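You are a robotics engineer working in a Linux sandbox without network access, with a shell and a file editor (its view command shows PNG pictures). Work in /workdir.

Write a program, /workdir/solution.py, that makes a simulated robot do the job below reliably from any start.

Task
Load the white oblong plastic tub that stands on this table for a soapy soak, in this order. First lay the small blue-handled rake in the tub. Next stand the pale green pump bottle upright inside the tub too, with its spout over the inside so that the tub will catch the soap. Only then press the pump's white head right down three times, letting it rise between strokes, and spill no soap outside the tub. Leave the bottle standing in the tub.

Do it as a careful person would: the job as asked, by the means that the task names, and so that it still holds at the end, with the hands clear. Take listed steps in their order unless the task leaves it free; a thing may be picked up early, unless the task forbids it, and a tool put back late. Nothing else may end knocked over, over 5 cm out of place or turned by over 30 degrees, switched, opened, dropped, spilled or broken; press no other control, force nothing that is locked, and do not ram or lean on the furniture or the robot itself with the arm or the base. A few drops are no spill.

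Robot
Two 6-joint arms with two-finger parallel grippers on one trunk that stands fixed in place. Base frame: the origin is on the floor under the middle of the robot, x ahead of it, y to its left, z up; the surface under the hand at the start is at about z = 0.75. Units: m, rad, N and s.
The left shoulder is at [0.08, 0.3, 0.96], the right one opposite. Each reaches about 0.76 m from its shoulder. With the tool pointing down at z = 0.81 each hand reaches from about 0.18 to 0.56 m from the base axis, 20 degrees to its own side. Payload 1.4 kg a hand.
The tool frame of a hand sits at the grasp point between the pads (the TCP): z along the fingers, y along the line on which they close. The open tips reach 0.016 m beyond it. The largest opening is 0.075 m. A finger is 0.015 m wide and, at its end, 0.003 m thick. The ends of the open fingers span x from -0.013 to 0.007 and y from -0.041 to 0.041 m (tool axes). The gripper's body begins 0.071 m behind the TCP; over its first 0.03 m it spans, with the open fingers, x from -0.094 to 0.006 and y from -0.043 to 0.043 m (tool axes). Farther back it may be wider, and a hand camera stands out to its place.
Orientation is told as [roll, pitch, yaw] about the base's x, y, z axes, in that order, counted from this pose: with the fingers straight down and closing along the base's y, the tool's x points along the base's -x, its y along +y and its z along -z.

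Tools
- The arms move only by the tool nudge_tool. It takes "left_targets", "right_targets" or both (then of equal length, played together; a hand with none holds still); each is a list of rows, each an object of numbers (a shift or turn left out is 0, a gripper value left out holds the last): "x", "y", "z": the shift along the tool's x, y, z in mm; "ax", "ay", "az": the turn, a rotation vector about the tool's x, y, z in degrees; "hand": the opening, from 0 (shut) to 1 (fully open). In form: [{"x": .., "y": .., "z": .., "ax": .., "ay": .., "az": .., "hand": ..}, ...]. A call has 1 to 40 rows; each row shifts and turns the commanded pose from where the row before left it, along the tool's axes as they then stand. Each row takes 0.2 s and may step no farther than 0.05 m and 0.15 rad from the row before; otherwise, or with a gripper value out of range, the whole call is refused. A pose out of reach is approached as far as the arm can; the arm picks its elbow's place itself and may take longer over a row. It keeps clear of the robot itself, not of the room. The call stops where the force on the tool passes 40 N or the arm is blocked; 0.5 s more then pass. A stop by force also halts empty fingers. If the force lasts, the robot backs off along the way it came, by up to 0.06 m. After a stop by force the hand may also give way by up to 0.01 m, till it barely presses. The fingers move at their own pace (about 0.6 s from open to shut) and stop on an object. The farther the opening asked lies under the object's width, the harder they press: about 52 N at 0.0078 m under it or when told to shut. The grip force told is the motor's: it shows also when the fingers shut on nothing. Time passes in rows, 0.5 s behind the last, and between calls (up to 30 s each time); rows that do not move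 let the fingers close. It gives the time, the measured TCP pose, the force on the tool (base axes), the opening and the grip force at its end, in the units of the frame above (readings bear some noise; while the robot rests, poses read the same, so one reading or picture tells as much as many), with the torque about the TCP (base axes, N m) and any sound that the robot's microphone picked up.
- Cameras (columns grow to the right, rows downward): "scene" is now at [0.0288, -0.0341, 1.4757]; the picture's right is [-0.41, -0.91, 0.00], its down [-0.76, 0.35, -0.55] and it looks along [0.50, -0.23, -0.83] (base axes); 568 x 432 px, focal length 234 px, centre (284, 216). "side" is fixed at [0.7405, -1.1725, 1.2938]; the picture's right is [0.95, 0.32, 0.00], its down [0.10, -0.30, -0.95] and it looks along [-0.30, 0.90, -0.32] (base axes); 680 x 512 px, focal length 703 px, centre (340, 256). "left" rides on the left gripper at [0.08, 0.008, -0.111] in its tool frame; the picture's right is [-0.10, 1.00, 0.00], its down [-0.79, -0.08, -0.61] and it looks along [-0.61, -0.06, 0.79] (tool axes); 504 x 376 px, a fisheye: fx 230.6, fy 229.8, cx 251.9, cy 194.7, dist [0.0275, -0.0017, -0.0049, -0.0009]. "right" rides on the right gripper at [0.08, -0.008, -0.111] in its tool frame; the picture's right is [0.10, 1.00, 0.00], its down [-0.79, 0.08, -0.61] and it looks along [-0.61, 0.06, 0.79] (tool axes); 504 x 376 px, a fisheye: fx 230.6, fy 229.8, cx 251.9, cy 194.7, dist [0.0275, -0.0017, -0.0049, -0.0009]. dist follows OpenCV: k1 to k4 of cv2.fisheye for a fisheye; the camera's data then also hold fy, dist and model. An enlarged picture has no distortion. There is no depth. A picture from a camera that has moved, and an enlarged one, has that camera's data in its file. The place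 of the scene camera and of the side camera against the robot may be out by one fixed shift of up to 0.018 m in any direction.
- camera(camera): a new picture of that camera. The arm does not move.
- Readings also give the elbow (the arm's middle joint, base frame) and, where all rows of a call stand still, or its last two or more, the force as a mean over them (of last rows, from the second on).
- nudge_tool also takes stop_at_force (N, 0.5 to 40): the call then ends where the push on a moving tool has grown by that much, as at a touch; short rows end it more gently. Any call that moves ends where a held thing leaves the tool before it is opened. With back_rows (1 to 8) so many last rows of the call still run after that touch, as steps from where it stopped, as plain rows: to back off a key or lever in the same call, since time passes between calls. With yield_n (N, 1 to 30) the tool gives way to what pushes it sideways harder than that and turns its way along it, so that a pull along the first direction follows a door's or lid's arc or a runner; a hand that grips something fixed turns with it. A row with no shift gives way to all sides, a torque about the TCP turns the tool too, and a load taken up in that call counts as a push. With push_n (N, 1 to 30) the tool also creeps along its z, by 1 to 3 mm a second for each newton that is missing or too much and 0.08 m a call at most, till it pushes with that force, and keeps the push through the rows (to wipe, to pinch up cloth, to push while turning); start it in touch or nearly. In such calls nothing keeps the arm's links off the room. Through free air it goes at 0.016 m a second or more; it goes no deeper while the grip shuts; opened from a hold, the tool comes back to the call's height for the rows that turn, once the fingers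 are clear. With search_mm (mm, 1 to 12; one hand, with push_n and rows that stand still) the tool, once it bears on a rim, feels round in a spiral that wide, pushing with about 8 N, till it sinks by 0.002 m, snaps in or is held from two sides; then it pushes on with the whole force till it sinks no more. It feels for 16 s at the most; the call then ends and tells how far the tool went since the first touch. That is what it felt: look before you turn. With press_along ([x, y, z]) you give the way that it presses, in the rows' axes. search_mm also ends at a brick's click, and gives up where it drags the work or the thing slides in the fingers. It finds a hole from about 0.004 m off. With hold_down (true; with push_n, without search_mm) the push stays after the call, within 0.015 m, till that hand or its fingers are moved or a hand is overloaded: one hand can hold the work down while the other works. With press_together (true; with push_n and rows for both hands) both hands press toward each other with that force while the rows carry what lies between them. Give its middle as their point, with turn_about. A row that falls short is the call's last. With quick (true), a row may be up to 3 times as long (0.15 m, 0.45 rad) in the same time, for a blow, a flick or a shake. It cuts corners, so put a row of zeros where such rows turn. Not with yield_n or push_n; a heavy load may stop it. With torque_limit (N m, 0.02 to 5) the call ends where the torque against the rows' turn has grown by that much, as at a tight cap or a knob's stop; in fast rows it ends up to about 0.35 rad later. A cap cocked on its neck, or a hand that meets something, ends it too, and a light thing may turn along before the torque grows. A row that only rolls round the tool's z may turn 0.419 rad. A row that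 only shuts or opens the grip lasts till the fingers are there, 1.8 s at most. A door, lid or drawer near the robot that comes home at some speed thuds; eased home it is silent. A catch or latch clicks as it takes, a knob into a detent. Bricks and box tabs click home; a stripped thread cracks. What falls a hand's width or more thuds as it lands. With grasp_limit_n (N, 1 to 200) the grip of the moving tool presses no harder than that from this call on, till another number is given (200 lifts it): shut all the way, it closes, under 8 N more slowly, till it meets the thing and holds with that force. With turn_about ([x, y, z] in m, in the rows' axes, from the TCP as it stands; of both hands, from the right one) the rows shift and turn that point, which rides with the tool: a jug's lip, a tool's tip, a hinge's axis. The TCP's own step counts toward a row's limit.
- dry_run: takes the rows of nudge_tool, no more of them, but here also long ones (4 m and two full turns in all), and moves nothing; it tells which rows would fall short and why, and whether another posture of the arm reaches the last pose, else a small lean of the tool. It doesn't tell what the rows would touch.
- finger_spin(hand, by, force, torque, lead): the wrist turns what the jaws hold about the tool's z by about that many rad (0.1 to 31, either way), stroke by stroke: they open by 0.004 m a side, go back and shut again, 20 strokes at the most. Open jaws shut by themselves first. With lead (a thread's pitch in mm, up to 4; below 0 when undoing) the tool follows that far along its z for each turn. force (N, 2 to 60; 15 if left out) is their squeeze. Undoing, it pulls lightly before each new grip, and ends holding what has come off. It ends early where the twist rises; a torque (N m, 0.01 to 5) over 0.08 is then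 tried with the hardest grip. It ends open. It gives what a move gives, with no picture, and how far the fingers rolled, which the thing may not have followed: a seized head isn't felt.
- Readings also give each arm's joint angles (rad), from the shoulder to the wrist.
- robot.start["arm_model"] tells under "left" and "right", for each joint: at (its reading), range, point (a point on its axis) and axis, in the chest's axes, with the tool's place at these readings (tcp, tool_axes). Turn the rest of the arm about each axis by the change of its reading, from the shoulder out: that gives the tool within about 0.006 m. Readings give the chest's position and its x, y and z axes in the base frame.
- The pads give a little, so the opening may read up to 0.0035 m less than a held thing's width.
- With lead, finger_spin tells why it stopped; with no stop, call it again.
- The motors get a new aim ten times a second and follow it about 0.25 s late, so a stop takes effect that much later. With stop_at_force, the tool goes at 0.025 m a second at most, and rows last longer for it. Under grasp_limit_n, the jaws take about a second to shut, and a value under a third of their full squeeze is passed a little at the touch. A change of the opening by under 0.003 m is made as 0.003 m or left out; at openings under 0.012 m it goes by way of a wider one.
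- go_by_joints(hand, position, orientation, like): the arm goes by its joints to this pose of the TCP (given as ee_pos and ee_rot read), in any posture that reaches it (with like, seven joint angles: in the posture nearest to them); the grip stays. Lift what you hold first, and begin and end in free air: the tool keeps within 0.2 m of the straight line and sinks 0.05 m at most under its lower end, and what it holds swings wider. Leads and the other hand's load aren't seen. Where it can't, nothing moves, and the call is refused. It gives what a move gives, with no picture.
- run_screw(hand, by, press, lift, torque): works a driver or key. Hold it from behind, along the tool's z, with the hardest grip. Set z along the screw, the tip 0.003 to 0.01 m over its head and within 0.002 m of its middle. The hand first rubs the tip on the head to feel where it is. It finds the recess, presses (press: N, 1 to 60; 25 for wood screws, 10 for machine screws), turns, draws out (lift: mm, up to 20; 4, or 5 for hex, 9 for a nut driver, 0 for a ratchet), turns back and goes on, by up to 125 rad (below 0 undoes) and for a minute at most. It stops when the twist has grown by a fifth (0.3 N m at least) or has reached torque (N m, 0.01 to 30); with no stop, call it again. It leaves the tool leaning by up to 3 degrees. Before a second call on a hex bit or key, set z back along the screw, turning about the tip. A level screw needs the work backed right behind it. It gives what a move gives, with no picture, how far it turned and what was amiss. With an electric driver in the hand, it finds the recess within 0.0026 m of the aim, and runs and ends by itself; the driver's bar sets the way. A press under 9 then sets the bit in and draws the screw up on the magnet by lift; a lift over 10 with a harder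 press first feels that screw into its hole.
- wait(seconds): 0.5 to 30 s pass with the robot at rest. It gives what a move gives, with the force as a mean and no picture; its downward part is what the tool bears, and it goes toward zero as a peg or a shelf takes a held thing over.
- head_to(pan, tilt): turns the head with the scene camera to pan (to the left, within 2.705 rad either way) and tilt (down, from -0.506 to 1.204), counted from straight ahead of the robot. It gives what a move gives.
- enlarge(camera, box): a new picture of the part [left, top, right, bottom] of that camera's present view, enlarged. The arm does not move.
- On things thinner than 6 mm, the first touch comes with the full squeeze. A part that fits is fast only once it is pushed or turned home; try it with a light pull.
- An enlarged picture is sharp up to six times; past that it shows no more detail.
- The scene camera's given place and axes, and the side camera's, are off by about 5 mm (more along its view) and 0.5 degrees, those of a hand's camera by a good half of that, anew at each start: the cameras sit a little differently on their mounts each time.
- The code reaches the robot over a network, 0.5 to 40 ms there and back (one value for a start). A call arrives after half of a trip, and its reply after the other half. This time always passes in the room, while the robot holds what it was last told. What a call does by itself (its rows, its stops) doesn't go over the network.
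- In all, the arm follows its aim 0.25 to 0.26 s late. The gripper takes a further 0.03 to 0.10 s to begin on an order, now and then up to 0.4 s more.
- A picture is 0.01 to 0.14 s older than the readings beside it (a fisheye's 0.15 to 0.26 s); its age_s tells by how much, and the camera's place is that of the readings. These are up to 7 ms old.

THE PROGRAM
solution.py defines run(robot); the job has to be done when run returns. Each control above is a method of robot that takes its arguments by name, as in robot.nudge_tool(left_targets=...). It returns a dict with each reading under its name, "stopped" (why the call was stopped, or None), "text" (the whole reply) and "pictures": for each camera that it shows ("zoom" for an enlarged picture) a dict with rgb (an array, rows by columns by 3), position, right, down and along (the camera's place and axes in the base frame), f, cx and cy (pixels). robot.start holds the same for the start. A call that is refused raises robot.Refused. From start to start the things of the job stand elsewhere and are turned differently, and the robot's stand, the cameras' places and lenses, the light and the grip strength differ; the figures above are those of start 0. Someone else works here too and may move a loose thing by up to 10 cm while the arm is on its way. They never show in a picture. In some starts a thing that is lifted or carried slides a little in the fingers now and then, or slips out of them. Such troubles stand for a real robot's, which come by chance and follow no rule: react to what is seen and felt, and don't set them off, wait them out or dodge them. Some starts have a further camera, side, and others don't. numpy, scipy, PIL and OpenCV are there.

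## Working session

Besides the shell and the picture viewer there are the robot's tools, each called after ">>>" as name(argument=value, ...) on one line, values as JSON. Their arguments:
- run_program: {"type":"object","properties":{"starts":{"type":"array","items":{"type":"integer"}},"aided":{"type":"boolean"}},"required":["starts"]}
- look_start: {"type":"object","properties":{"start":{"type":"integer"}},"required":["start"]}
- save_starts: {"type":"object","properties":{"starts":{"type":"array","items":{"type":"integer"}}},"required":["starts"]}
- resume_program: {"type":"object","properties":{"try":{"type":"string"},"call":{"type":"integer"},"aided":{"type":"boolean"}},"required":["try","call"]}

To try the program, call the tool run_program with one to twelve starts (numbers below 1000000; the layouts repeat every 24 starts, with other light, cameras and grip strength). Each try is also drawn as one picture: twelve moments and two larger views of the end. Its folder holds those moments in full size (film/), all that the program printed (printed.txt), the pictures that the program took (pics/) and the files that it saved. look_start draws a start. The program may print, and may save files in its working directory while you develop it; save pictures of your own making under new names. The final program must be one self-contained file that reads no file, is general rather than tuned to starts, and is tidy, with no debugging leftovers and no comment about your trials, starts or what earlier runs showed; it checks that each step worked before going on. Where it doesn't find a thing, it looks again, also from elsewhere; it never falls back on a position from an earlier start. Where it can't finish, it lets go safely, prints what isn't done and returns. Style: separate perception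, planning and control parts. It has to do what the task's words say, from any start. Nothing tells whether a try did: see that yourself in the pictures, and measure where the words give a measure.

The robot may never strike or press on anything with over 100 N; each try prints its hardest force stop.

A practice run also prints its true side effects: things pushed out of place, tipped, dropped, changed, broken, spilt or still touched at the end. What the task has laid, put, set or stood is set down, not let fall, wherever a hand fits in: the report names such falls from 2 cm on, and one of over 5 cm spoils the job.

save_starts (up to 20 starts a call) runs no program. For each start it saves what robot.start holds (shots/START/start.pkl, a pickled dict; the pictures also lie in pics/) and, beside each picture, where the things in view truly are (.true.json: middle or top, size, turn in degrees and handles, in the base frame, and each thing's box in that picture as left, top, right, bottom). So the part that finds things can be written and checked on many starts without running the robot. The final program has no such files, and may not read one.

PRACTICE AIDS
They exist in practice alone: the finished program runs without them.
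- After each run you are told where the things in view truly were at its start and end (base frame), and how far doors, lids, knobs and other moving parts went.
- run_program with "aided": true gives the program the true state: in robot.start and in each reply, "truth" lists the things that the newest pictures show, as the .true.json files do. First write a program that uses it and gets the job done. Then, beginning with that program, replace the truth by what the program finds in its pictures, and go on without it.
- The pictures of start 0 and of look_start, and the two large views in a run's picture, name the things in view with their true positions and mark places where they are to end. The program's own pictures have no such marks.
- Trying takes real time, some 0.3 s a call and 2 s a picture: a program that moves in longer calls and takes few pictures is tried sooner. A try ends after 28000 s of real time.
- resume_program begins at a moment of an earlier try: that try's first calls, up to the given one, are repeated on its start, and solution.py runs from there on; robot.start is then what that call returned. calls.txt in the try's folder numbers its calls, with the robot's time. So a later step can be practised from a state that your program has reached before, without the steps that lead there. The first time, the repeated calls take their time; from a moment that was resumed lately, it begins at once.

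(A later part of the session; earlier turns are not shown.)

>>> run_program(starts=[275,276,277,278,279,280,281,282,283,284,285,286])

```text
start 275: the program ran to its end; ended at 344 s after 271 calls; force stops 0; side effects: none; picture: runs/030_start275/film.png
truly, at the start (base frame, m): brush-cleaning rake middle [0.46, 0.273, 0.757], turned -170.0 degrees; soaking tub top [0.511, -0.086, 0.753], turned -158.0 degrees; refill pump bottle middle [0.498, 0.137, 0.813], turned -120.0 degrees; refill bottle's pump middle [0.488, 0.143, 0.909], slid to -0.0 (shut 0.0, open 0.013); soaking tub middle [0.511, -0.086, 0.787], turned -158.0 degrees; old toothbrush middle [0.66, 0.215, 0.758], turned -10.0 degrees; top right table drawer middle [0.506, -0.394, 0.619], slid to 0.0 (shut 0.0, open 0.344); sponge middle [0.65, 0.45, 0.766]; top left table drawer middle [0.506, 0.486, 0.619], slid to 0.0 (shut 0.0, open 0.344); lilac hairbrush middle [0.706, 0.36, 0.764], turned 3.0 degrees; centre table drawer middle [0.506, 0.045, 0.618], slid to 0.0 (shut 0.0, open 0.344); mint hairbrush middle [0.776, -0.298, 0.764], turned 6.0 degrees; pink hairbrush middle [0.779, -0.418, 0.764], turned -5.0 degrees; flat hair tangle middle [0.817, -0.295, 0.782]; plastic cup middle [0.805, 0.45, 0.8], turned -90.0 degrees
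truly, at the end (base frame, m): brush-cleaning rake middle [0.55, -0.074, 0.761], turned 10.0 degrees; refill pump bottle middle [0.446, -0.11, 0.817], turned 113.0 degrees; refill bottle's pump middle [0.456, -0.106, 0.913], slid to -0.0 (shut 0.0, open 0.013); top left table drawer middle [0.506, 0.486, 0.619], slid to 0.0 (shut 0.0, open 0.344); sponge middle [0.65, 0.45, 0.766]; top right table drawer middle [0.506, -0.394, 0.619], slid to 0.0 (shut 0.0, open 0.344)
truly, parts that move: refill bottle's pump slides from 0 (shut) to 13 (open) mm: -0 at the start, -0 to 13 on the way, -0 at the end; top right table drawer slides from 0 (shut) to 344 (open) mm: 0 at the start, 0 to 0 on the way, 0 at the end; top left table drawer slides from 0 (shut) to 344 (open) mm: 0 at the start, 0 to 0 on the way, 0 at the end; centre table drawer slides from 0 (shut) to 344 (open) mm: 0 at the start, 0 to 0 on the way, 0 at the end; middle left table drawer slides from 0 (shut) to 344 (open) mm: 0 at the start, 0 to 0 on the way, 0 at the end; table cupboard door turns from 0 (shut) to 105 (open) degrees: 0 at the start, 0 to 0 on the way, 0 at the end
Looking again: the bottle has slid in the fingers.
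Looking again: the bottle has slid in the fingers.
Done: rake and bottle are in the tub, and the pump was pressed three times.

start 276: the program ran to its end; ended at 221 s after 165 calls; force stops 0; side effects: none; picture: runs/030_start276/film.png
truly, at the start (base frame, m): brush-cleaning rake middle [0.328, 0.082, 0.757], turned 83.0 degrees; soaking tub top [0.418, -0.152, 0.753], turned -20.0 degrees; refill pump bottle middle [0.411, 0.166, 0.813], turned 5.0 degrees; refill bottle's pump middle [0.412, 0.155, 0.909], slid to -0.0 (shut 0.0, open 0.013); soaking tub middle [0.418, -0.152, 0.787], turned -20.0 degrees; sponge middle [0.55, 0.4, 0.766]; old toothbrush middle [0.56, 0.165, 0.758], turned -10.0 degrees; lilac hairbrush middle [0.606, 0.31, 0.764], turned 3.0 degrees; top left table drawer middle [0.406, 0.436, 0.619], slid to 0.0 (shut 0.0, open 0.344); top right table drawer middle [0.406, -0.444, 0.619], slid to 0.0 (shut 0.0, open 0.344); mint hairbrush middle [0.676, -0.348, 0.764], turned 6.0 degrees; plastic cup middle [0.705, 0.4, 0.8], turned -90.0 degrees; flat hair tangle middle [0.717, -0.345, 0.782]; pink hairbrush middle [0.679, -0.468, 0.764], turned -5.0 degrees; round hair tangle middle [0.756, -0.338, 0.782]; long hair tangle middle [0.724, -0.467, 0.782]
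truly, at the end (base frame, m): brush-cleaning rake middle [0.458, -0.166, 0.761], turned -20.0 degrees; soaking tub top [0.418, -0.152, 0.753], turned -20.0 degrees; refill pump bottle middle [0.343, -0.112, 0.817], turned 70.0 degrees; refill bottle's pump middle [0.354, -0.116, 0.913], slid to -0.0 (shut 0.0, open 0.013); hair dryer plug middle [0.578, 0.625, 0.791], turned -90.0 degrees; sponge middle [0.55, 0.4, 0.766]; top right table drawer middle [0.406, -0.444, 0.619], slid to 0.0 (shut 0.0, open 0.344); top left table drawer middle [0.406, 0.436, 0.619], slid to 0.0 (shut 0.0, open 0.344); spray bottle trigger middle [0.703, 0.645, 0.975], turned to -0.0 degrees (shut 0.0, open 20.0); soaking tub middle [0.418, -0.152, 0.787], turned -20.0 degrees
truly, parts that move: refill bottle's pump slides from 0 (shut) to 13 (open) mm: -0 at the start, -0 to 13 on the way, -0 at the end; top left table drawer slides from 0 (shut) to 344 (open) mm: 0 at the start, 0 to 0 on the way, 0 at the end; top right table drawer slides from 0 (shut) to 344 (open) mm: 0 at the start, 0 to 0 on the way, 0 at the end; spray bottle trigger turns from 0 (shut) to 20 (open) degrees: -0 at the start, -0 to -0 on the way, -0 at the end; centre table drawer slides from 0 (shut) to 344 (open) mm: 0 at the start, 0 to 0 on the way, 0 at the end
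Done: rake and bottle are in the tub, and the pump was pressed three times.

start 277: the program ran to its end; ended at 174 s after 135 calls; force stops 0; side effects: none; picture: runs/030_start277/film.png
truly, at the start (base frame, m): brush-cleaning rake middle [0.31, 0.135, 0.757], turned 77.0 degrees; soaking tub top [0.397, -0.119, 0.753], turned 134.0 degrees; refill pump bottle middle [0.407, 0.169, 0.813], turned -28.0 degrees; refill bottle's pump middle [0.402, 0.159, 0.909], slid to -0.0 (shut 0.0, open 0.013); old toothbrush middle [0.56, 0.215, 0.758], turned -10.0 degrees; soaking tub middle [0.397, -0.119, 0.787], turned 134.0 degrees; sponge middle [0.55, 0.45, 0.766]; lilac hairbrush middle [0.606, 0.36, 0.764], turned 3.0 degrees; top right table drawer middle [0.406, -0.394, 0.619], slid to 0.0 (shut 0.0, open 0.344); mint hairbrush middle [0.676, -0.298, 0.764], turned 6.0 degrees; top left table drawer middle [0.406, 0.486, 0.619], slid to 0.0 (shut 0.0, open 0.344); flat hair tangle middle [0.717, -0.295, 0.782]; pink hairbrush middle [0.679, -0.418, 0.764], turned -5.0 degrees; plastic cup middle [0.705, 0.45, 0.8], turned -90.0 degrees; long hair tangle middle [0.724, -0.417, 0.782]; centre table drawer middle [0.406, 0.045, 0.618], slid to 0.0 (shut 0.0, open 0.344)
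truly, at the end (base frame, m): brush-cleaning rake middle [0.354, -0.093, 0.761], turned 134.0 degrees; soaking tub top [0.397, -0.119, 0.753], turned 134.0 degrees; refill pump bottle middle [0.445, -0.167, 0.817], turned -123.0 degrees; refill bottle's pump middle [0.436, -0.161, 0.913], slid to -0.0 (shut 0.0, open 0.013); sponge middle [0.55, 0.45, 0.766]; hair dryer plug middle [0.578, 0.675, 0.791], turned -90.0 degrees; top left table drawer middle [0.406, 0.486, 0.619], slid to 0.0 (shut 0.0, open 0.344); top right table drawer middle [0.406, -0.394, 0.619], slid to 0.0 (shut 0.0, open 0.344); lilac hairbrush middle [0.606, 0.36, 0.764], turned 3.0 degrees
truly, parts that move: refill bottle's pump slides from 0 (shut) to 13 (open) mm: -0 at the start, -0 to 13 on the way, -0 at the end; top right table drawer slides from 0 (shut) to 344 (open) mm: 0 at the start, 0 to 0 on the way, 0 at the end; top left table drawer slides from 0 (shut) to 344 (open) mm: 0 at the start, 0 to 0 on the way, 0 at the end; centre table drawer slides from 0 (shut) to 344 (open) mm: 0 at the start, 0 to 0 on the way, 0 at the end; middle right table drawer slides from 0 (shut) to 344 (open) mm: 0 at the start, 0 to 0 on the way, 0 at the end; spray bottle trigger turns from 0 (shut) to 20 (open) degrees: -0 at the start, -0 to -0 on the way, -0 at the end
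Done: rake and bottle are in the tub, and the pump was pressed three times.

start 278: the program ran to its end; ended at 170 s after 129 calls; force stops 0; side effects: none; picture: runs/030_start278/film.png
truly, at the start (base frame, m): brush-cleaning rake middle [0.289, 0.098, 0.757], turned -161.0 degrees; soaking tub top [0.418, -0.138, 0.753], turned 110.0 degrees; refill pump bottle middle [0.426, 0.074, 0.813], turned 137.0 degrees; refill bottle's pump middle [0.434, 0.082, 0.909], slid to -0.0 (shut 0.0, open 0.013); soaking tub middle [0.418, -0.138, 0.787], turned 110.0 degrees; sponge middle [0.55, 0.4, 0.766]; old toothbrush middle [0.56, 0.165, 0.758], turned -10.0 degrees; lilac hairbrush middle [0.606, 0.31, 0.764], turned 3.0 degrees; top left table drawer middle [0.406, 0.436, 0.619], slid to 0.0 (shut 0.0, open 0.344); top right table drawer middle [0.406, -0.444, 0.619], slid to 0.0 (shut 0.0, open 0.344); mint hairbrush middle [0.676, -0.348, 0.764], turned 6.0 degrees; plastic cup middle [0.705, 0.4, 0.8], turned -90.0 degrees; flat hair tangle middle [0.717, -0.345, 0.782]; pink hairbrush middle [0.679, -0.468, 0.764], turned -5.0 degrees; round hair tangle middle [0.756, -0.338, 0.782]; long hair tangle middle [0.724, -0.467, 0.782]
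truly, at the end (base frame, m): brush-cleaning rake middle [0.399, -0.108, 0.761], turned -58.0 degrees; soaking tub top [0.418, -0.138, 0.753], turned 110.0 degrees; refill pump bottle middle [0.436, -0.224, 0.817], turned -173.0 degrees; refill bottle's pump middle [0.434, -0.213, 0.913], slid to -0.0 (shut 0.0, open 0.013); hair dryer plug middle [0.578, 0.625, 0.791], turned -90.0 degrees; sponge middle [0.55, 0.4, 0.766]; top right table drawer middle [0.406, -0.444, 0.619], slid to 0.0 (shut 0.0, open 0.344); top left table drawer middle [0.406, 0.436, 0.619], slid to 0.0 (shut 0.0, open 0.344); spray bottle trigger middle [0.703, 0.645, 0.975], turned to -0.0 degrees (shut 0.0, open 20.0)
truly, parts that move: refill bottle's pump slides from 0 (shut) to 13 (open) mm: -0 at the start, -0 to 13 on the way, -0 at the end; top left table drawer slides from 0 (shut) to 344 (open) mm: 0 at the start, 0 to 0 on the way, 0 at the end; top right table drawer slides from 0 (shut) to 344 (open) mm: 0 at the start, 0 to 0 on the way, 0 at the end; spray bottle trigger turns from 0 (shut) to 20 (open) degrees: -0 at the start, -0 to -0 on the way, -0 at the end; centre table drawer slides from 0 (shut) to 344 (open) mm: 0 at the start, 0 to 0 on the way, 0 at the end
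Done: rake and bottle are in the tub, and the pump was pressed three times.

start 279: the program ran to its end; ended at 175 s after 134 calls; force stops 0; side effects: none; picture: runs/030_start279/film.png
truly, at the start (base frame, m): brush-cleaning rake middle [0.357, 0.047, 0.757], turned -57.0 degrees; soaking tub top [0.49, -0.155, 0.753], turned -7.0 degrees; refill pump bottle middle [0.509, 0.025, 0.813], turned 91.0 degrees; refill bottle's pump middle [0.52, 0.025, 0.909], slid to -0.0 (shut 0.0, open 0.013); soaking tub middle [0.49, -0.155, 0.787], turned -7.0 degrees; sponge middle [0.65, 0.35, 0.766]; top left table drawer middle [0.506, 0.386, 0.619], slid to 0.0 (shut 0.0, open 0.344); old toothbrush middle [0.66, 0.115, 0.758], turned -10.0 degrees; top right table drawer middle [0.506, -0.494, 0.619], slid to 0.0 (shut 0.0, open 0.344); lilac hairbrush middle [0.706, 0.26, 0.764], turned 3.0 degrees; centre table drawer middle [0.506, -0.055, 0.618], slid to 0.0 (shut 0.0, open 0.344); hair dryer plug middle [0.678, 0.575, 0.791], turned -90.0 degrees; plastic cup middle [0.805, 0.35, 0.8], turned -90.0 degrees; mint hairbrush middle [0.776, -0.398, 0.764], turned 6.0 degrees; flat hair tangle middle [0.817, -0.395, 0.782]
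truly, at the end (base frame, m): brush-cleaning rake middle [0.531, -0.173, 0.761], turned -7.0 degrees; soaking tub top [0.49, -0.155, 0.753], turned -7.0 degrees; refill pump bottle middle [0.424, -0.145, 0.817], turned 82.0 degrees; refill bottle's pump middle [0.435, -0.147, 0.913], slid to -0.0 (shut 0.0, open 0.013); top right table drawer middle [0.506, -0.494, 0.619], slid to 0.0 (shut 0.0, open 0.344); hair dryer plug middle [0.678, 0.575, 0.791], turned -90.0 degrees; top left table drawer middle [0.506, 0.386, 0.619], slid to 0.0 (shut 0.0, open 0.344)
truly, parts that move: refill bottle's pump slides from 0 (shut) to 13 (open) mm: -0 at the start, -0 to 13 on the way, -0 at the end; top left table drawer slides from 0 (shut) to 344 (open) mm: 0 at the start, 0 to 0 on the way, 0 at the end; top right table drawer slides from 0 (shut) to 344 (open) mm: 0 at the start, 0 to 0 on the way, 0 at the end; centre table drawer slides from 0 (shut) to 344 (open) mm: 0 at the start, 0 to 0 on the way, 0 at the end
Done: rake and bottle are in the tub, and the pump was pressed three times.

start 280: the program ran to its end; ended at 224 s after 169 calls; force stops 0; side effects: none; picture: runs/030_start280/film.png
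truly, at the start (base frame, m): brush-cleaning rake middle [0.325, 0.199, 0.757], turned -152.0 degrees; soaking tub top [0.434, -0.145, 0.753], turned 46.0 degrees; refill pump bottle middle [0.442, 0.087, 0.813], turned -155.0 degrees; refill bottle's pump middle [0.437, 0.097, 0.909], slid to -0.0 (shut 0.0, open 0.013); soaking tub middle [0.434, -0.145, 0.787], turned 46.0 degrees; sponge middle [0.6, 0.4, 0.766]; old toothbrush middle [0.61, 0.165, 0.758], turned -10.0 degrees; lilac hairbrush middle [0.656, 0.31, 0.764], turned 3.0 degrees; top left table drawer middle [0.456, 0.436, 0.619], slid to 0.0 (shut 0.0, open 0.344); top right table drawer middle [0.456, -0.444, 0.619], slid to 0.0 (shut 0.0, open 0.344); mint hairbrush middle [0.726, -0.348, 0.764], turned 6.0 degrees; plastic cup middle [0.755, 0.4, 0.8], turned -90.0 degrees; flat hair tangle middle [0.767, -0.345, 0.782]; centre table drawer middle [0.456, -0.005, 0.618], slid to 0.0 (shut 0.0, open 0.344); pink hairbrush middle [0.729, -0.468, 0.764], turned -5.0 degrees; hair dryer plug middle [0.628, 0.625, 0.791], turned -90.0 degrees
truly, at the end (base frame, m): brush-cleaning rake middle [0.462, -0.115, 0.761], turned 45.0 degrees; soaking tub top [0.434, -0.145, 0.753], turned 46.0 degrees; refill pump bottle middle [0.389, -0.195, 0.817], turned 140.0 degrees; refill bottle's pump middle [0.396, -0.187, 0.913], slid to -0.0 (shut 0.0, open 0.013); top right table drawer middle [0.456, -0.444, 0.619], slid to 0.0 (shut 0.0, open 0.344); hair dryer plug middle [0.628, 0.625, 0.791], turned -90.0 degrees; sponge middle [0.6, 0.4, 0.766]; top left table drawer middle [0.456, 0.436, 0.619], slid to 0.0 (shut 0.0, open 0.344); soaking tub middle [0.434, -0.145, 0.787], turned 46.0 degrees
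truly, parts that move: refill bottle's pump slides from 0 (shut) to 13 (open) mm: -0 at the start, -0 to 13 on the way, -0 at the end; top left table drawer slides from 0 (shut) to 344 (open) mm: 0 at the start, 0 to 0 on the way, 0 at the end; top right table drawer slides from 0 (shut) to 344 (open) mm: 0 at the start, 0 to 0 on the way, 0 at the end; centre table drawer slides from 0 (shut) to 344 (open) mm: 0 at the start, 0 to 0 on the way, 0 at the end; middle left table drawer slides from 0 (shut) to 344 (open) mm: 0 at the start, 0 to 0 on the way, 0 at the end; table cupboard door turns from 0 (shut) to 105 (open) degrees: 0 at the start, 0 to 0 on the way, 0 at the end; middle right table drawer slides from 0 (shut) to 344 (open) mm: 0 at the start, 0 to 0 on the way, 0 at the end
Done: rake and bottle are in the tub, and the pump was pressed three times.

start 281: the program ran to its end; ended at 165 s after 132 calls; force stops 0; side effects: none; picture: runs/030_start281/film.png
truly, at the start (base frame, m): brush-cleaning rake middle [0.361, 0.07, 0.757], turned -178.0 degrees; soaking tub top [0.449, -0.283, 0.753], turned -180.0 degrees; refill pump bottle middle [0.484, -0.003, 0.813], turned 152.0 degrees; refill bottle's pump middle [0.489, 0.007, 0.909], slid to -0.0 (shut 0.0, open 0.013); soaking tub middle [0.449, -0.283, 0.787], turned -180.0 degrees; sponge middle [0.6, 0.35, 0.766]; top left table drawer middle [0.456, 0.386, 0.619], slid to 0.0 (shut 0.0, open 0.344); old toothbrush middle [0.61, 0.115, 0.758], turned -10.0 degrees; lilac hairbrush middle [0.656, 0.26, 0.764], turned 3.0 degrees; top right table drawer middle [0.456, -0.494, 0.619], slid to 0.0 (shut 0.0, open 0.344); centre table drawer middle [0.456, -0.055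, 0.618], slid to 0.0 (shut 0.0, open 0.344); hair dryer plug middle [0.628, 0.575, 0.791], turned -90.0 degrees; plastic cup middle [0.755, 0.35, 0.8], turned -90.0 degrees; mint hairbrush middle [0.726, -0.398, 0.764], turned 6.0 degrees; flat hair tangle middle [0.767, -0.395, 0.782]; pink hairbrush middle [0.729, -0.518, 0.764], turned -5.0 degrees
truly, at the end (base frame, m): brush-cleaning rake middle [0.481, -0.287, 0.761], turned -180.0 degrees; soaking tub top [0.449, -0.283, 0.753], turned -180.0 degrees; refill pump bottle middle [0.369, -0.284, 0.817], turned 90.0 degrees; refill bottle's pump middle [0.38, -0.284, 0.913], slid to -0.0 (shut 0.0, open 0.013); soaking tub middle [0.449, -0.283, 0.787], turned -180.0 degrees; top right table drawer middle [0.456, -0.494, 0.619], slid to 0.0 (shut 0.0, open 0.344); hair dryer plug middle [0.628, 0.575, 0.791], turned -90.0 degrees; sponge middle [0.6, 0.35, 0.766]; top left table drawer middle [0.456, 0.386, 0.619], slid to 0.0 (shut 0.0, open 0.344)
truly, parts that move: refill bottle's pump slides from 0 (shut) to 13 (open) mm: -0 at the start, -0 to 13 on the way, -0 at the end; top left table drawer slides from 0 (shut) to 344 (open) mm: 0 at the start, 0 to 0 on the way, 0 at the end; top right table drawer slides from 0 (shut) to 344 (open) mm: 0 at the start, 0 to 0 on the way, 0 at the end; centre table drawer slides from 0 (shut) to 344 (open) mm: 0 at the start, 0 to 0 on the way, 0 at the end; middle right table drawer slides from 0 (shut) to 344 (open) mm: 0 at the start, 0 to 0 on the way, 0 at the end
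Done: rake and bottle are in the tub, and the pump was pressed three times.

start 282: the program ran to its end; ended at 256 s after 202 calls; force stops 0; side effects: none; picture: runs/030_start282/film.png
truly, at the start (base frame, m): brush-cleaning rake middle [0.345, 0.174, 0.757], turned 105.0 degrees; soaking tub top [0.412, -0.158, 0.753], turned 27.0 degrees; refill pump bottle middle [0.417, 0.028, 0.813], turned 35.0 degrees; refill bottle's pump middle [0.423, 0.019, 0.909], slid to -0.0 (shut 0.0, open 0.013); soaking tub middle [0.412, -0.158, 0.787], turned 27.0 degrees; sponge middle [0.55, 0.4, 0.766]; old toothbrush middle [0.56, 0.165, 0.758], turned -10.0 degrees; lilac hairbrush middle [0.606, 0.31, 0.764], turned 3.0 degrees; top left table drawer middle [0.406, 0.436, 0.619], slid to 0.0 (shut 0.0, open 0.344); top right table drawer middle [0.406, -0.444, 0.619], slid to 0.0 (shut 0.0, open 0.344); mint hairbrush middle [0.676, -0.348, 0.764], turned 6.0 degrees; plastic cup middle [0.705, 0.4, 0.8], turned -90.0 degrees; flat hair tangle middle [0.717, -0.345, 0.782]; pink hairbrush middle [0.679, -0.468, 0.764], turned -5.0 degrees; round hair tangle middle [0.756, -0.338, 0.782]; long hair tangle middle [0.724, -0.467, 0.782]
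truly, at the end (base frame, m): brush-cleaning rake middle [0.437, -0.145, 0.761], turned 27.0 degrees; soaking tub top [0.412, -0.158, 0.753], turned 27.0 degrees; refill pump bottle middle [0.336, -0.196, 0.817], turned 117.0 degrees; refill bottle's pump middle [0.346, -0.191, 0.913], slid to -0.0 (shut 0.0, open 0.013); hair dryer plug middle [0.578, 0.625, 0.791], turned -90.0 degrees; sponge middle [0.55, 0.4, 0.766]; top right table drawer middle [0.406, -0.444, 0.619], slid to 0.0 (shut 0.0, open 0.344); top left table drawer middle [0.406, 0.436, 0.619], slid to 0.0 (shut 0.0, open 0.344); soaking tub middle [0.412, -0.158, 0.787], turned 27.0 degrees; spray bottle trigger middle [0.703, 0.645, 0.975], turned to -0.0 degrees (shut 0.0, open 20.0)
truly, parts that move: refill bottle's pump slides from 0 (shut) to 13 (open) mm: -0 at the start, -0 to 13 on the way, -0 at the end; top left table drawer slides from 0 (shut) to 344 (open) mm: 0 at the start, 0 to 0 on the way, 0 at the end; top right table drawer slides from 0 (shut) to 344 (open) mm: 0 at the start, 0 to 0 on the way, 0 at the end; spray bottle trigger turns from 0 (shut) to 20 (open) degrees: -0 at the start, -0 to -0 on the way, -0 at the end; centre table drawer slides from 0 (shut) to 344 (open) mm: 0 at the start, 0 to 0 on the way, 0 at the end; middle left table drawer slides from 0 (shut) to 344 (open) mm: 0 at the start, 0 to 0 on the way, 0 at the end; table cupboard door turns from 0 (shut) to 105 (open) degrees: 0 at the start, 0 to 0 on the way, 0 at the end; middle right table drawer slides from 0 (shut) to 344 (open) mm: 0 at the start, 0 to 0 on the way, 0 at the end
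Done: rake and bottle are in the tub, and the pump was pressed three times.

start 283: the program ran to its end; ended at 175 s after 133 calls; force stops 0; side effects: none; picture: runs/030_start283/film.png
truly, at the start (base frame, m): brush-cleaning rake middle [0.351, 0.122, 0.757], turned -22.0 degrees; soaking tub top [0.461, -0.145, 0.753], turned 179.0 degrees; refill pump bottle middle [0.495, 0.03, 0.813], turned -4.0 degrees; refill bottle's pump middle [0.494, 0.019, 0.909], slid to -0.0 (shut 0.0, open 0.013); soaking tub middle [0.461, -0.145, 0.787], turned 179.0 degrees; sponge middle [0.6, 0.4, 0.766]; old toothbrush middle [0.61, 0.165, 0.758], turned -10.0 degrees; lilac hairbrush middle [0.656, 0.31, 0.764], turned 3.0 degrees; top left table drawer middle [0.456, 0.436, 0.619], slid to 0.0 (shut 0.0, open 0.344); top right table drawer middle [0.456, -0.444, 0.619], slid to 0.0 (shut 0.0, open 0.344); mint hairbrush middle [0.726, -0.348, 0.764], turned 6.0 degrees; plastic cup middle [0.755, 0.4, 0.8], turned -90.0 degrees; flat hair tangle middle [0.767, -0.345, 0.782]; centre table drawer middle [0.456, -0.005, 0.618], slid to 0.0 (shut 0.0, open 0.344); pink hairbrush middle [0.729, -0.468, 0.764], turned -5.0 degrees; hair dryer plug middle [0.628, 0.625, 0.791], turned -90.0 degrees
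truly, at the end (base frame, m): brush-cleaning rake middle [0.507, -0.142, 0.761], turned 11.0 degrees; soaking tub top [0.461, -0.145, 0.753], turned 179.0 degrees; refill pump bottle middle [0.389, -0.132, 0.817], turned 65.0 degrees; refill bottle's pump middle [0.399, -0.136, 0.913], slid to -0.0 (shut 0.0, open 0.013); top right table drawer middle [0.456, -0.444, 0.619], slid to 0.0 (shut 0.0, open 0.344); sponge middle [0.6, 0.4, 0.766]; top left table drawer middle [0.456, 0.436, 0.619], slid to 0.0 (shut 0.0, open 0.344); hair dryer plug middle [0.628, 0.625, 0.791], turned -90.0 degrees
truly, parts that move: refill bottle's pump slides from 0 (shut) to 13 (open) mm: -0 at the start, -0 to 13 on the way, -0 at the end; top left table drawer slides from 0 (shut) to 344 (open) mm: 0 at the start, 0 to 0 on the way, 0 at the end; top right table drawer slides from 0 (shut) to 344 (open) mm: 0 at the start, 0 to 0 on the way, 0 at the end; centre table drawer slides from 0 (shut) to 344 (open) mm: 0 at the start, 0 to 0 on the way, 0 at the end
Done: rake and bottle are in the tub, and the pump was pressed three times.

start 284: the program ran to its end; ended at 267 s after 209 calls; force stops 0; side effects: none; picture: runs/030_start284/film.png
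truly, at the start (base frame, m): brush-cleaning rake middle [0.433, 0.248, 0.757], turned -18.0 degrees; soaking tub top [0.435, -0.117, 0.753], turned -158.0 degrees; refill pump bottle middle [0.402, 0.141, 0.813], turned -117.0 degrees; refill bottle's pump middle [0.392, 0.146, 0.909], slid to -0.0 (shut 0.0, open 0.013); soaking tub middle [0.435, -0.117, 0.787], turned -158.0 degrees; old toothbrush middle [0.61, 0.215, 0.758], turned -10.0 degrees; sponge middle [0.6, 0.45, 0.766]; top right table drawer middle [0.456, -0.394, 0.619], slid to 0.0 (shut 0.0, open 0.344); lilac hairbrush middle [0.656, 0.36, 0.764], turned 3.0 degrees; top left table drawer middle [0.456, 0.486, 0.619], slid to 0.0 (shut 0.0, open 0.344); mint hairbrush middle [0.726, -0.298, 0.764], turned 6.0 degrees; centre table drawer middle [0.456, 0.045, 0.618], slid to 0.0 (shut 0.0, open 0.344); flat hair tangle middle [0.767, -0.295, 0.782]; pink hairbrush middle [0.729, -0.418, 0.764], turned -5.0 degrees; plastic cup middle [0.755, 0.45, 0.8], turned -90.0 degrees; long hair tangle middle [0.774, -0.417, 0.782]
truly, at the end (base frame, m): brush-cleaning rake middle [0.462, -0.107, 0.761], turned 22.0 degrees; soaking tub top [0.435, -0.117, 0.753], turned -158.0 degrees; refill pump bottle middle [0.358, -0.15, 0.817], turned 112.0 degrees; refill bottle's pump middle [0.369, -0.146, 0.913], slid to -0.0 (shut 0.0, open 0.013); sponge middle [0.6, 0.45, 0.766]; top left table drawer middle [0.456, 0.486, 0.619], slid to 0.0 (shut 0.0, open 0.344); hair dryer plug middle [0.628, 0.675, 0.791], turned -90.0 degrees; top right table drawer middle [0.456, -0.394, 0.619], slid to 0.0 (shut 0.0, open 0.344)
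truly, parts that move: refill bottle's pump slides from 0 (shut) to 13 (open) mm: -0 at the start, -0 to 13 on the way, -0 at the end; top right table drawer slides from 0 (shut) to 344 (open) mm: 0 at the start, 0 to 0 on the way, 0 at the end; top left table drawer slides from 0 (shut) to 344 (open) mm: 0 at the start, 0 to 0 on the way, 0 at the end; centre table drawer slides from 0 (shut) to 344 (open) mm: 0 at the start, 0 to 0 on the way, 0 at the end; middle left table drawer slides from 0 (shut) to 344 (open) mm: 0 at the start, 0 to 0 on the way, 0 at the end; middle right table drawer slides from 0 (shut) to 344 (open) mm: 0 at the start, 0 to 0 on the way, 0 at the end
Done: rake and bottle are in the tub, and the pump was pressed three times.

start 285: the program ran to its end; ended at 178 s after 134 calls; force stops 0; side effects: none; picture: runs/030_start285/film.png
truly, at the start (base frame, m): brush-cleaning rake middle [0.312, 0.169, 0.757], turned -96.0 degrees; soaking tub top [0.442, -0.122, 0.753], turned 142.0 degrees; refill pump bottle middle [0.401, 0.089, 0.813], turned 95.0 degrees; refill bottle's pump middle [0.412, 0.09, 0.909], slid to -0.0 (shut 0.0, open 0.013); soaking tub middle [0.442, -0.122, 0.787], turned 142.0 degrees; old toothbrush middle [0.61, 0.215, 0.758], turned -10.0 degrees; sponge middle [0.6, 0.45, 0.766]; top right table drawer middle [0.456, -0.394, 0.619], slid to 0.0 (shut 0.0, open 0.344); lilac hairbrush middle [0.656, 0.36, 0.764], turned 3.0 degrees; top left table drawer middle [0.456, 0.486, 0.619], slid to 0.0 (shut 0.0, open 0.344); mint hairbrush middle [0.726, -0.298, 0.764], turned 6.0 degrees; centre table drawer middle [0.456, 0.045, 0.618], slid to 0.0 (shut 0.0, open 0.344); flat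 hair tangle middle [0.767, -0.295, 0.782]; pink hairbrush middle [0.729, -0.418, 0.764], turned -5.0 degrees; plastic cup middle [0.755, 0.45, 0.8], turned -90.0 degrees; long hair tangle middle [0.774, -0.417, 0.782]
truly, at the end (base frame, m): brush-cleaning rake middle [0.479, -0.137, 0.761], turned 154.0 degrees; soaking tub top [0.442, -0.122, 0.753], turned 142.0 degrees; refill pump bottle middle [0.385, -0.078, 0.817], turned 52.0 degrees; refill bottle's pump middle [0.394, -0.085, 0.913], slid to -0.0 (shut 0.0, open 0.013); sponge middle [0.6, 0.45, 0.766]; top left table drawer middle [0.456, 0.486, 0.619], slid to 0.0 (shut 0.0, open 0.344); top right table drawer middle [0.456, -0.394, 0.619], slid to 0.0 (shut 0.0, open 0.344); hair dryer plug middle [0.628, 0.675, 0.791], turned -90.0 degrees
truly, parts that move: refill bottle's pump slides from 0 (shut) to 13 (open) mm: -0 at the start, -0 to 13 on the way, -0 at the end; top right table drawer slides from 0 (shut) to 344 (open) mm: 0 at the start, 0 to 0 on the way, 0 at the end; top left table drawer slides from 0 (shut) to 344 (open) mm: 0 at the start, 0 to 0 on the way, 0 at the end; centre table drawer slides from 0 (shut) to 344 (open) mm: 0 at the start, 0 to 0 on the way, 0 at the end; middle right table drawer slides from 0 (shut) to 344 (open) mm: 0 at the start, 0 to 0 on the way, 0 at the end
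Done: rake and bottle are in the tub, and the pump was pressed three times.

start 286: the program ran to its end; ended at 222 s after 168 calls; force stops 0; side effects: none; picture: runs/030_start286/film.png
truly, at the start (base frame, m): brush-cleaning rake middle [0.343, 0.275, 0.757], turned 91.0 degrees; soaking tub top [0.466, -0.088, 0.753], turned -1.0 degrees; refill pump bottle middle [0.503, 0.099, 0.813], turned -22.0 degrees; refill bottle's pump middle [0.499, 0.089, 0.909], slid to -0.0 (shut 0.0, open 0.013); soaking tub middle [0.466, -0.088, 0.787], turned -1.0 degrees; old toothbrush middle [0.61, 0.215, 0.758], turned -10.0 degrees; sponge middle [0.6, 0.45, 0.766]; top right table drawer middle [0.456, -0.394, 0.619], slid to 0.0 (shut 0.0, open 0.344); lilac hairbrush middle [0.656, 0.36, 0.764], turned 3.0 degrees; top left table drawer middle [0.456, 0.486, 0.619], slid to 0.0 (shut 0.0, open 0.344); mint hairbrush middle [0.726, -0.298, 0.764], turned 6.0 degrees; centre table drawer middle [0.456, 0.045, 0.618], slid to 0.0 (shut 0.0, open 0.344); pink hairbrush middle [0.729, -0.418, 0.764], turned -5.0 degrees; plastic cup middle [0.755, 0.45, 0.8], turned -90.0 degrees; long hair tangle middle [0.774, -0.417, 0.782]; round hair tangle middle [0.806, -0.288, 0.782]
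truly, at the end (base frame, m): brush-cleaning rake middle [0.508, -0.09, 0.761], turned -1.0 degrees; refill pump bottle middle [0.397, -0.075, 0.817], turned 64.0 degrees; refill bottle's pump middle [0.407, -0.08, 0.913], slid to -0.0 (shut 0.0, open 0.013); sponge middle [0.6, 0.45, 0.766]; top left table drawer middle [0.456, 0.486, 0.619], slid to 0.0 (shut 0.0, open 0.344); top right table drawer middle [0.456, -0.394, 0.619], slid to 0.0 (shut 0.0, open 0.344); hair dryer plug middle [0.628, 0.675, 0.791], turned -90.0 degrees
truly, parts that move: refill bottle's pump slides from 0 (shut) to 13 (open) mm: -0 at the start, -0 to 13 on the way, -0 at the end; top right table drawer slides from 0 (shut) to 344 (open) mm: 0 at the start, 0 to 0 on the way, 0 at the end; top left table drawer slides from 0 (shut) to 344 (open) mm: 0 at the start, 0 to 0 on the way, 0 at the end; centre table drawer slides from 0 (shut) to 344 (open) mm: 0 at the start, 0 to 0 on the way, 0 at the end; middle left table drawer slides from 0 (shut) to 344 (open) mm: 0 at the start, 0 to 0 on the way, 0 at the end; table cupboard door turns from 0 (shut) to 105 (open) degrees: 0 at the start, 0 to 0 on the way, 0 at the end
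Done: rake and bottle are in the tub, and the pump was pressed three times.
```

```bash
cd /workdir && md5sum solution.py && wc -l solution.py && python -m py_compile solution.py && ls runs | tail -15 && grep -n "open(\|truth\|imwrite\|\.save(" solution.py | head
```

```text
7c9e70679eba737987c4d1b8efc559c2  solution.py
1930 solution.py
029_start10
029_start15
029_start19
030_start275
030_start276
030_start277
030_start278
030_start279
030_start280
030_start281
030_start282
030_start283
030_start284
030_start285
030_start286
```

View /workdir/runs/030_start275/film.png

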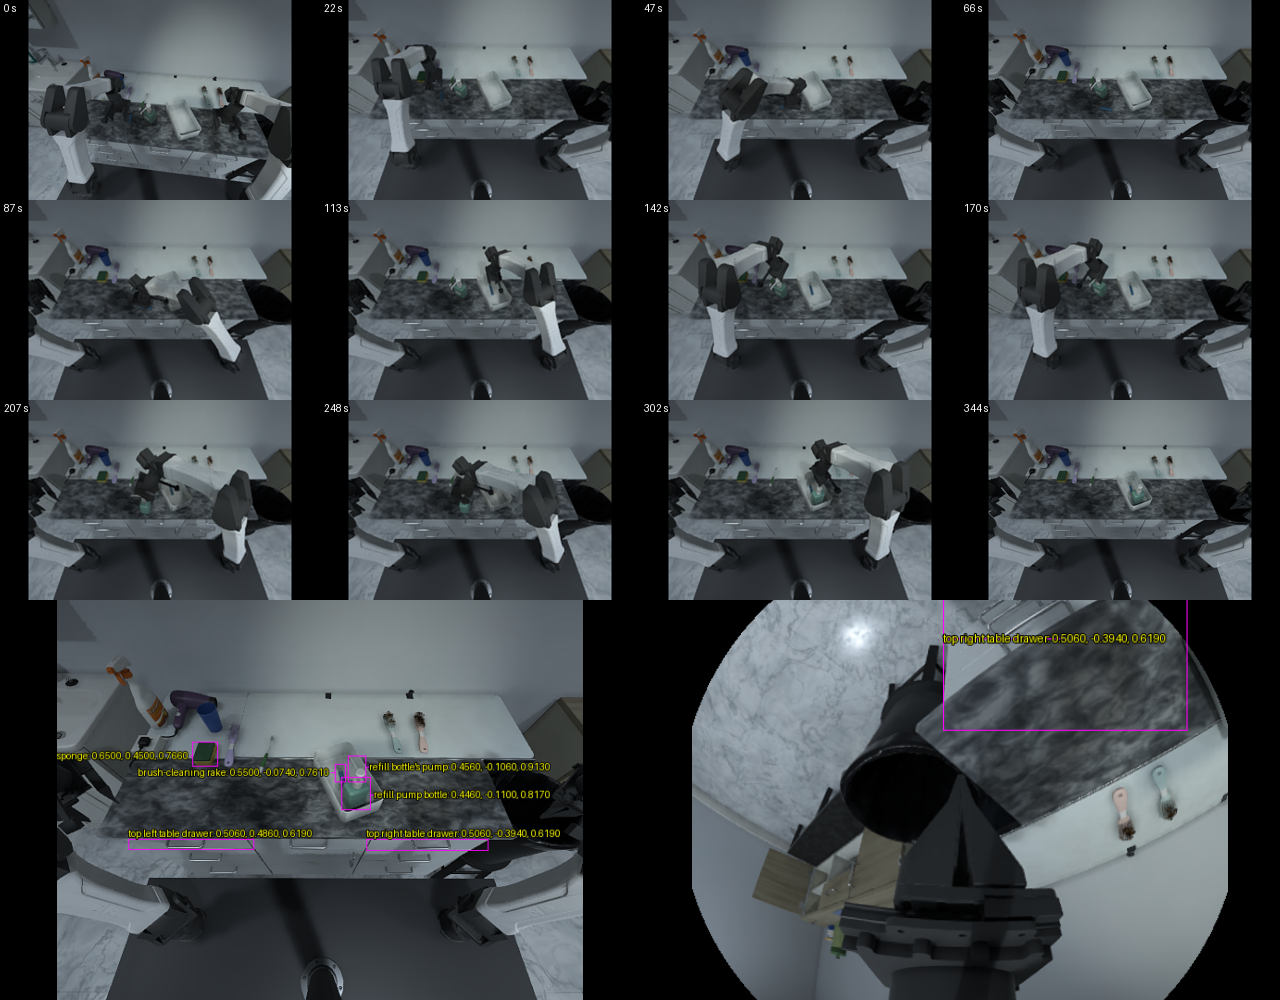

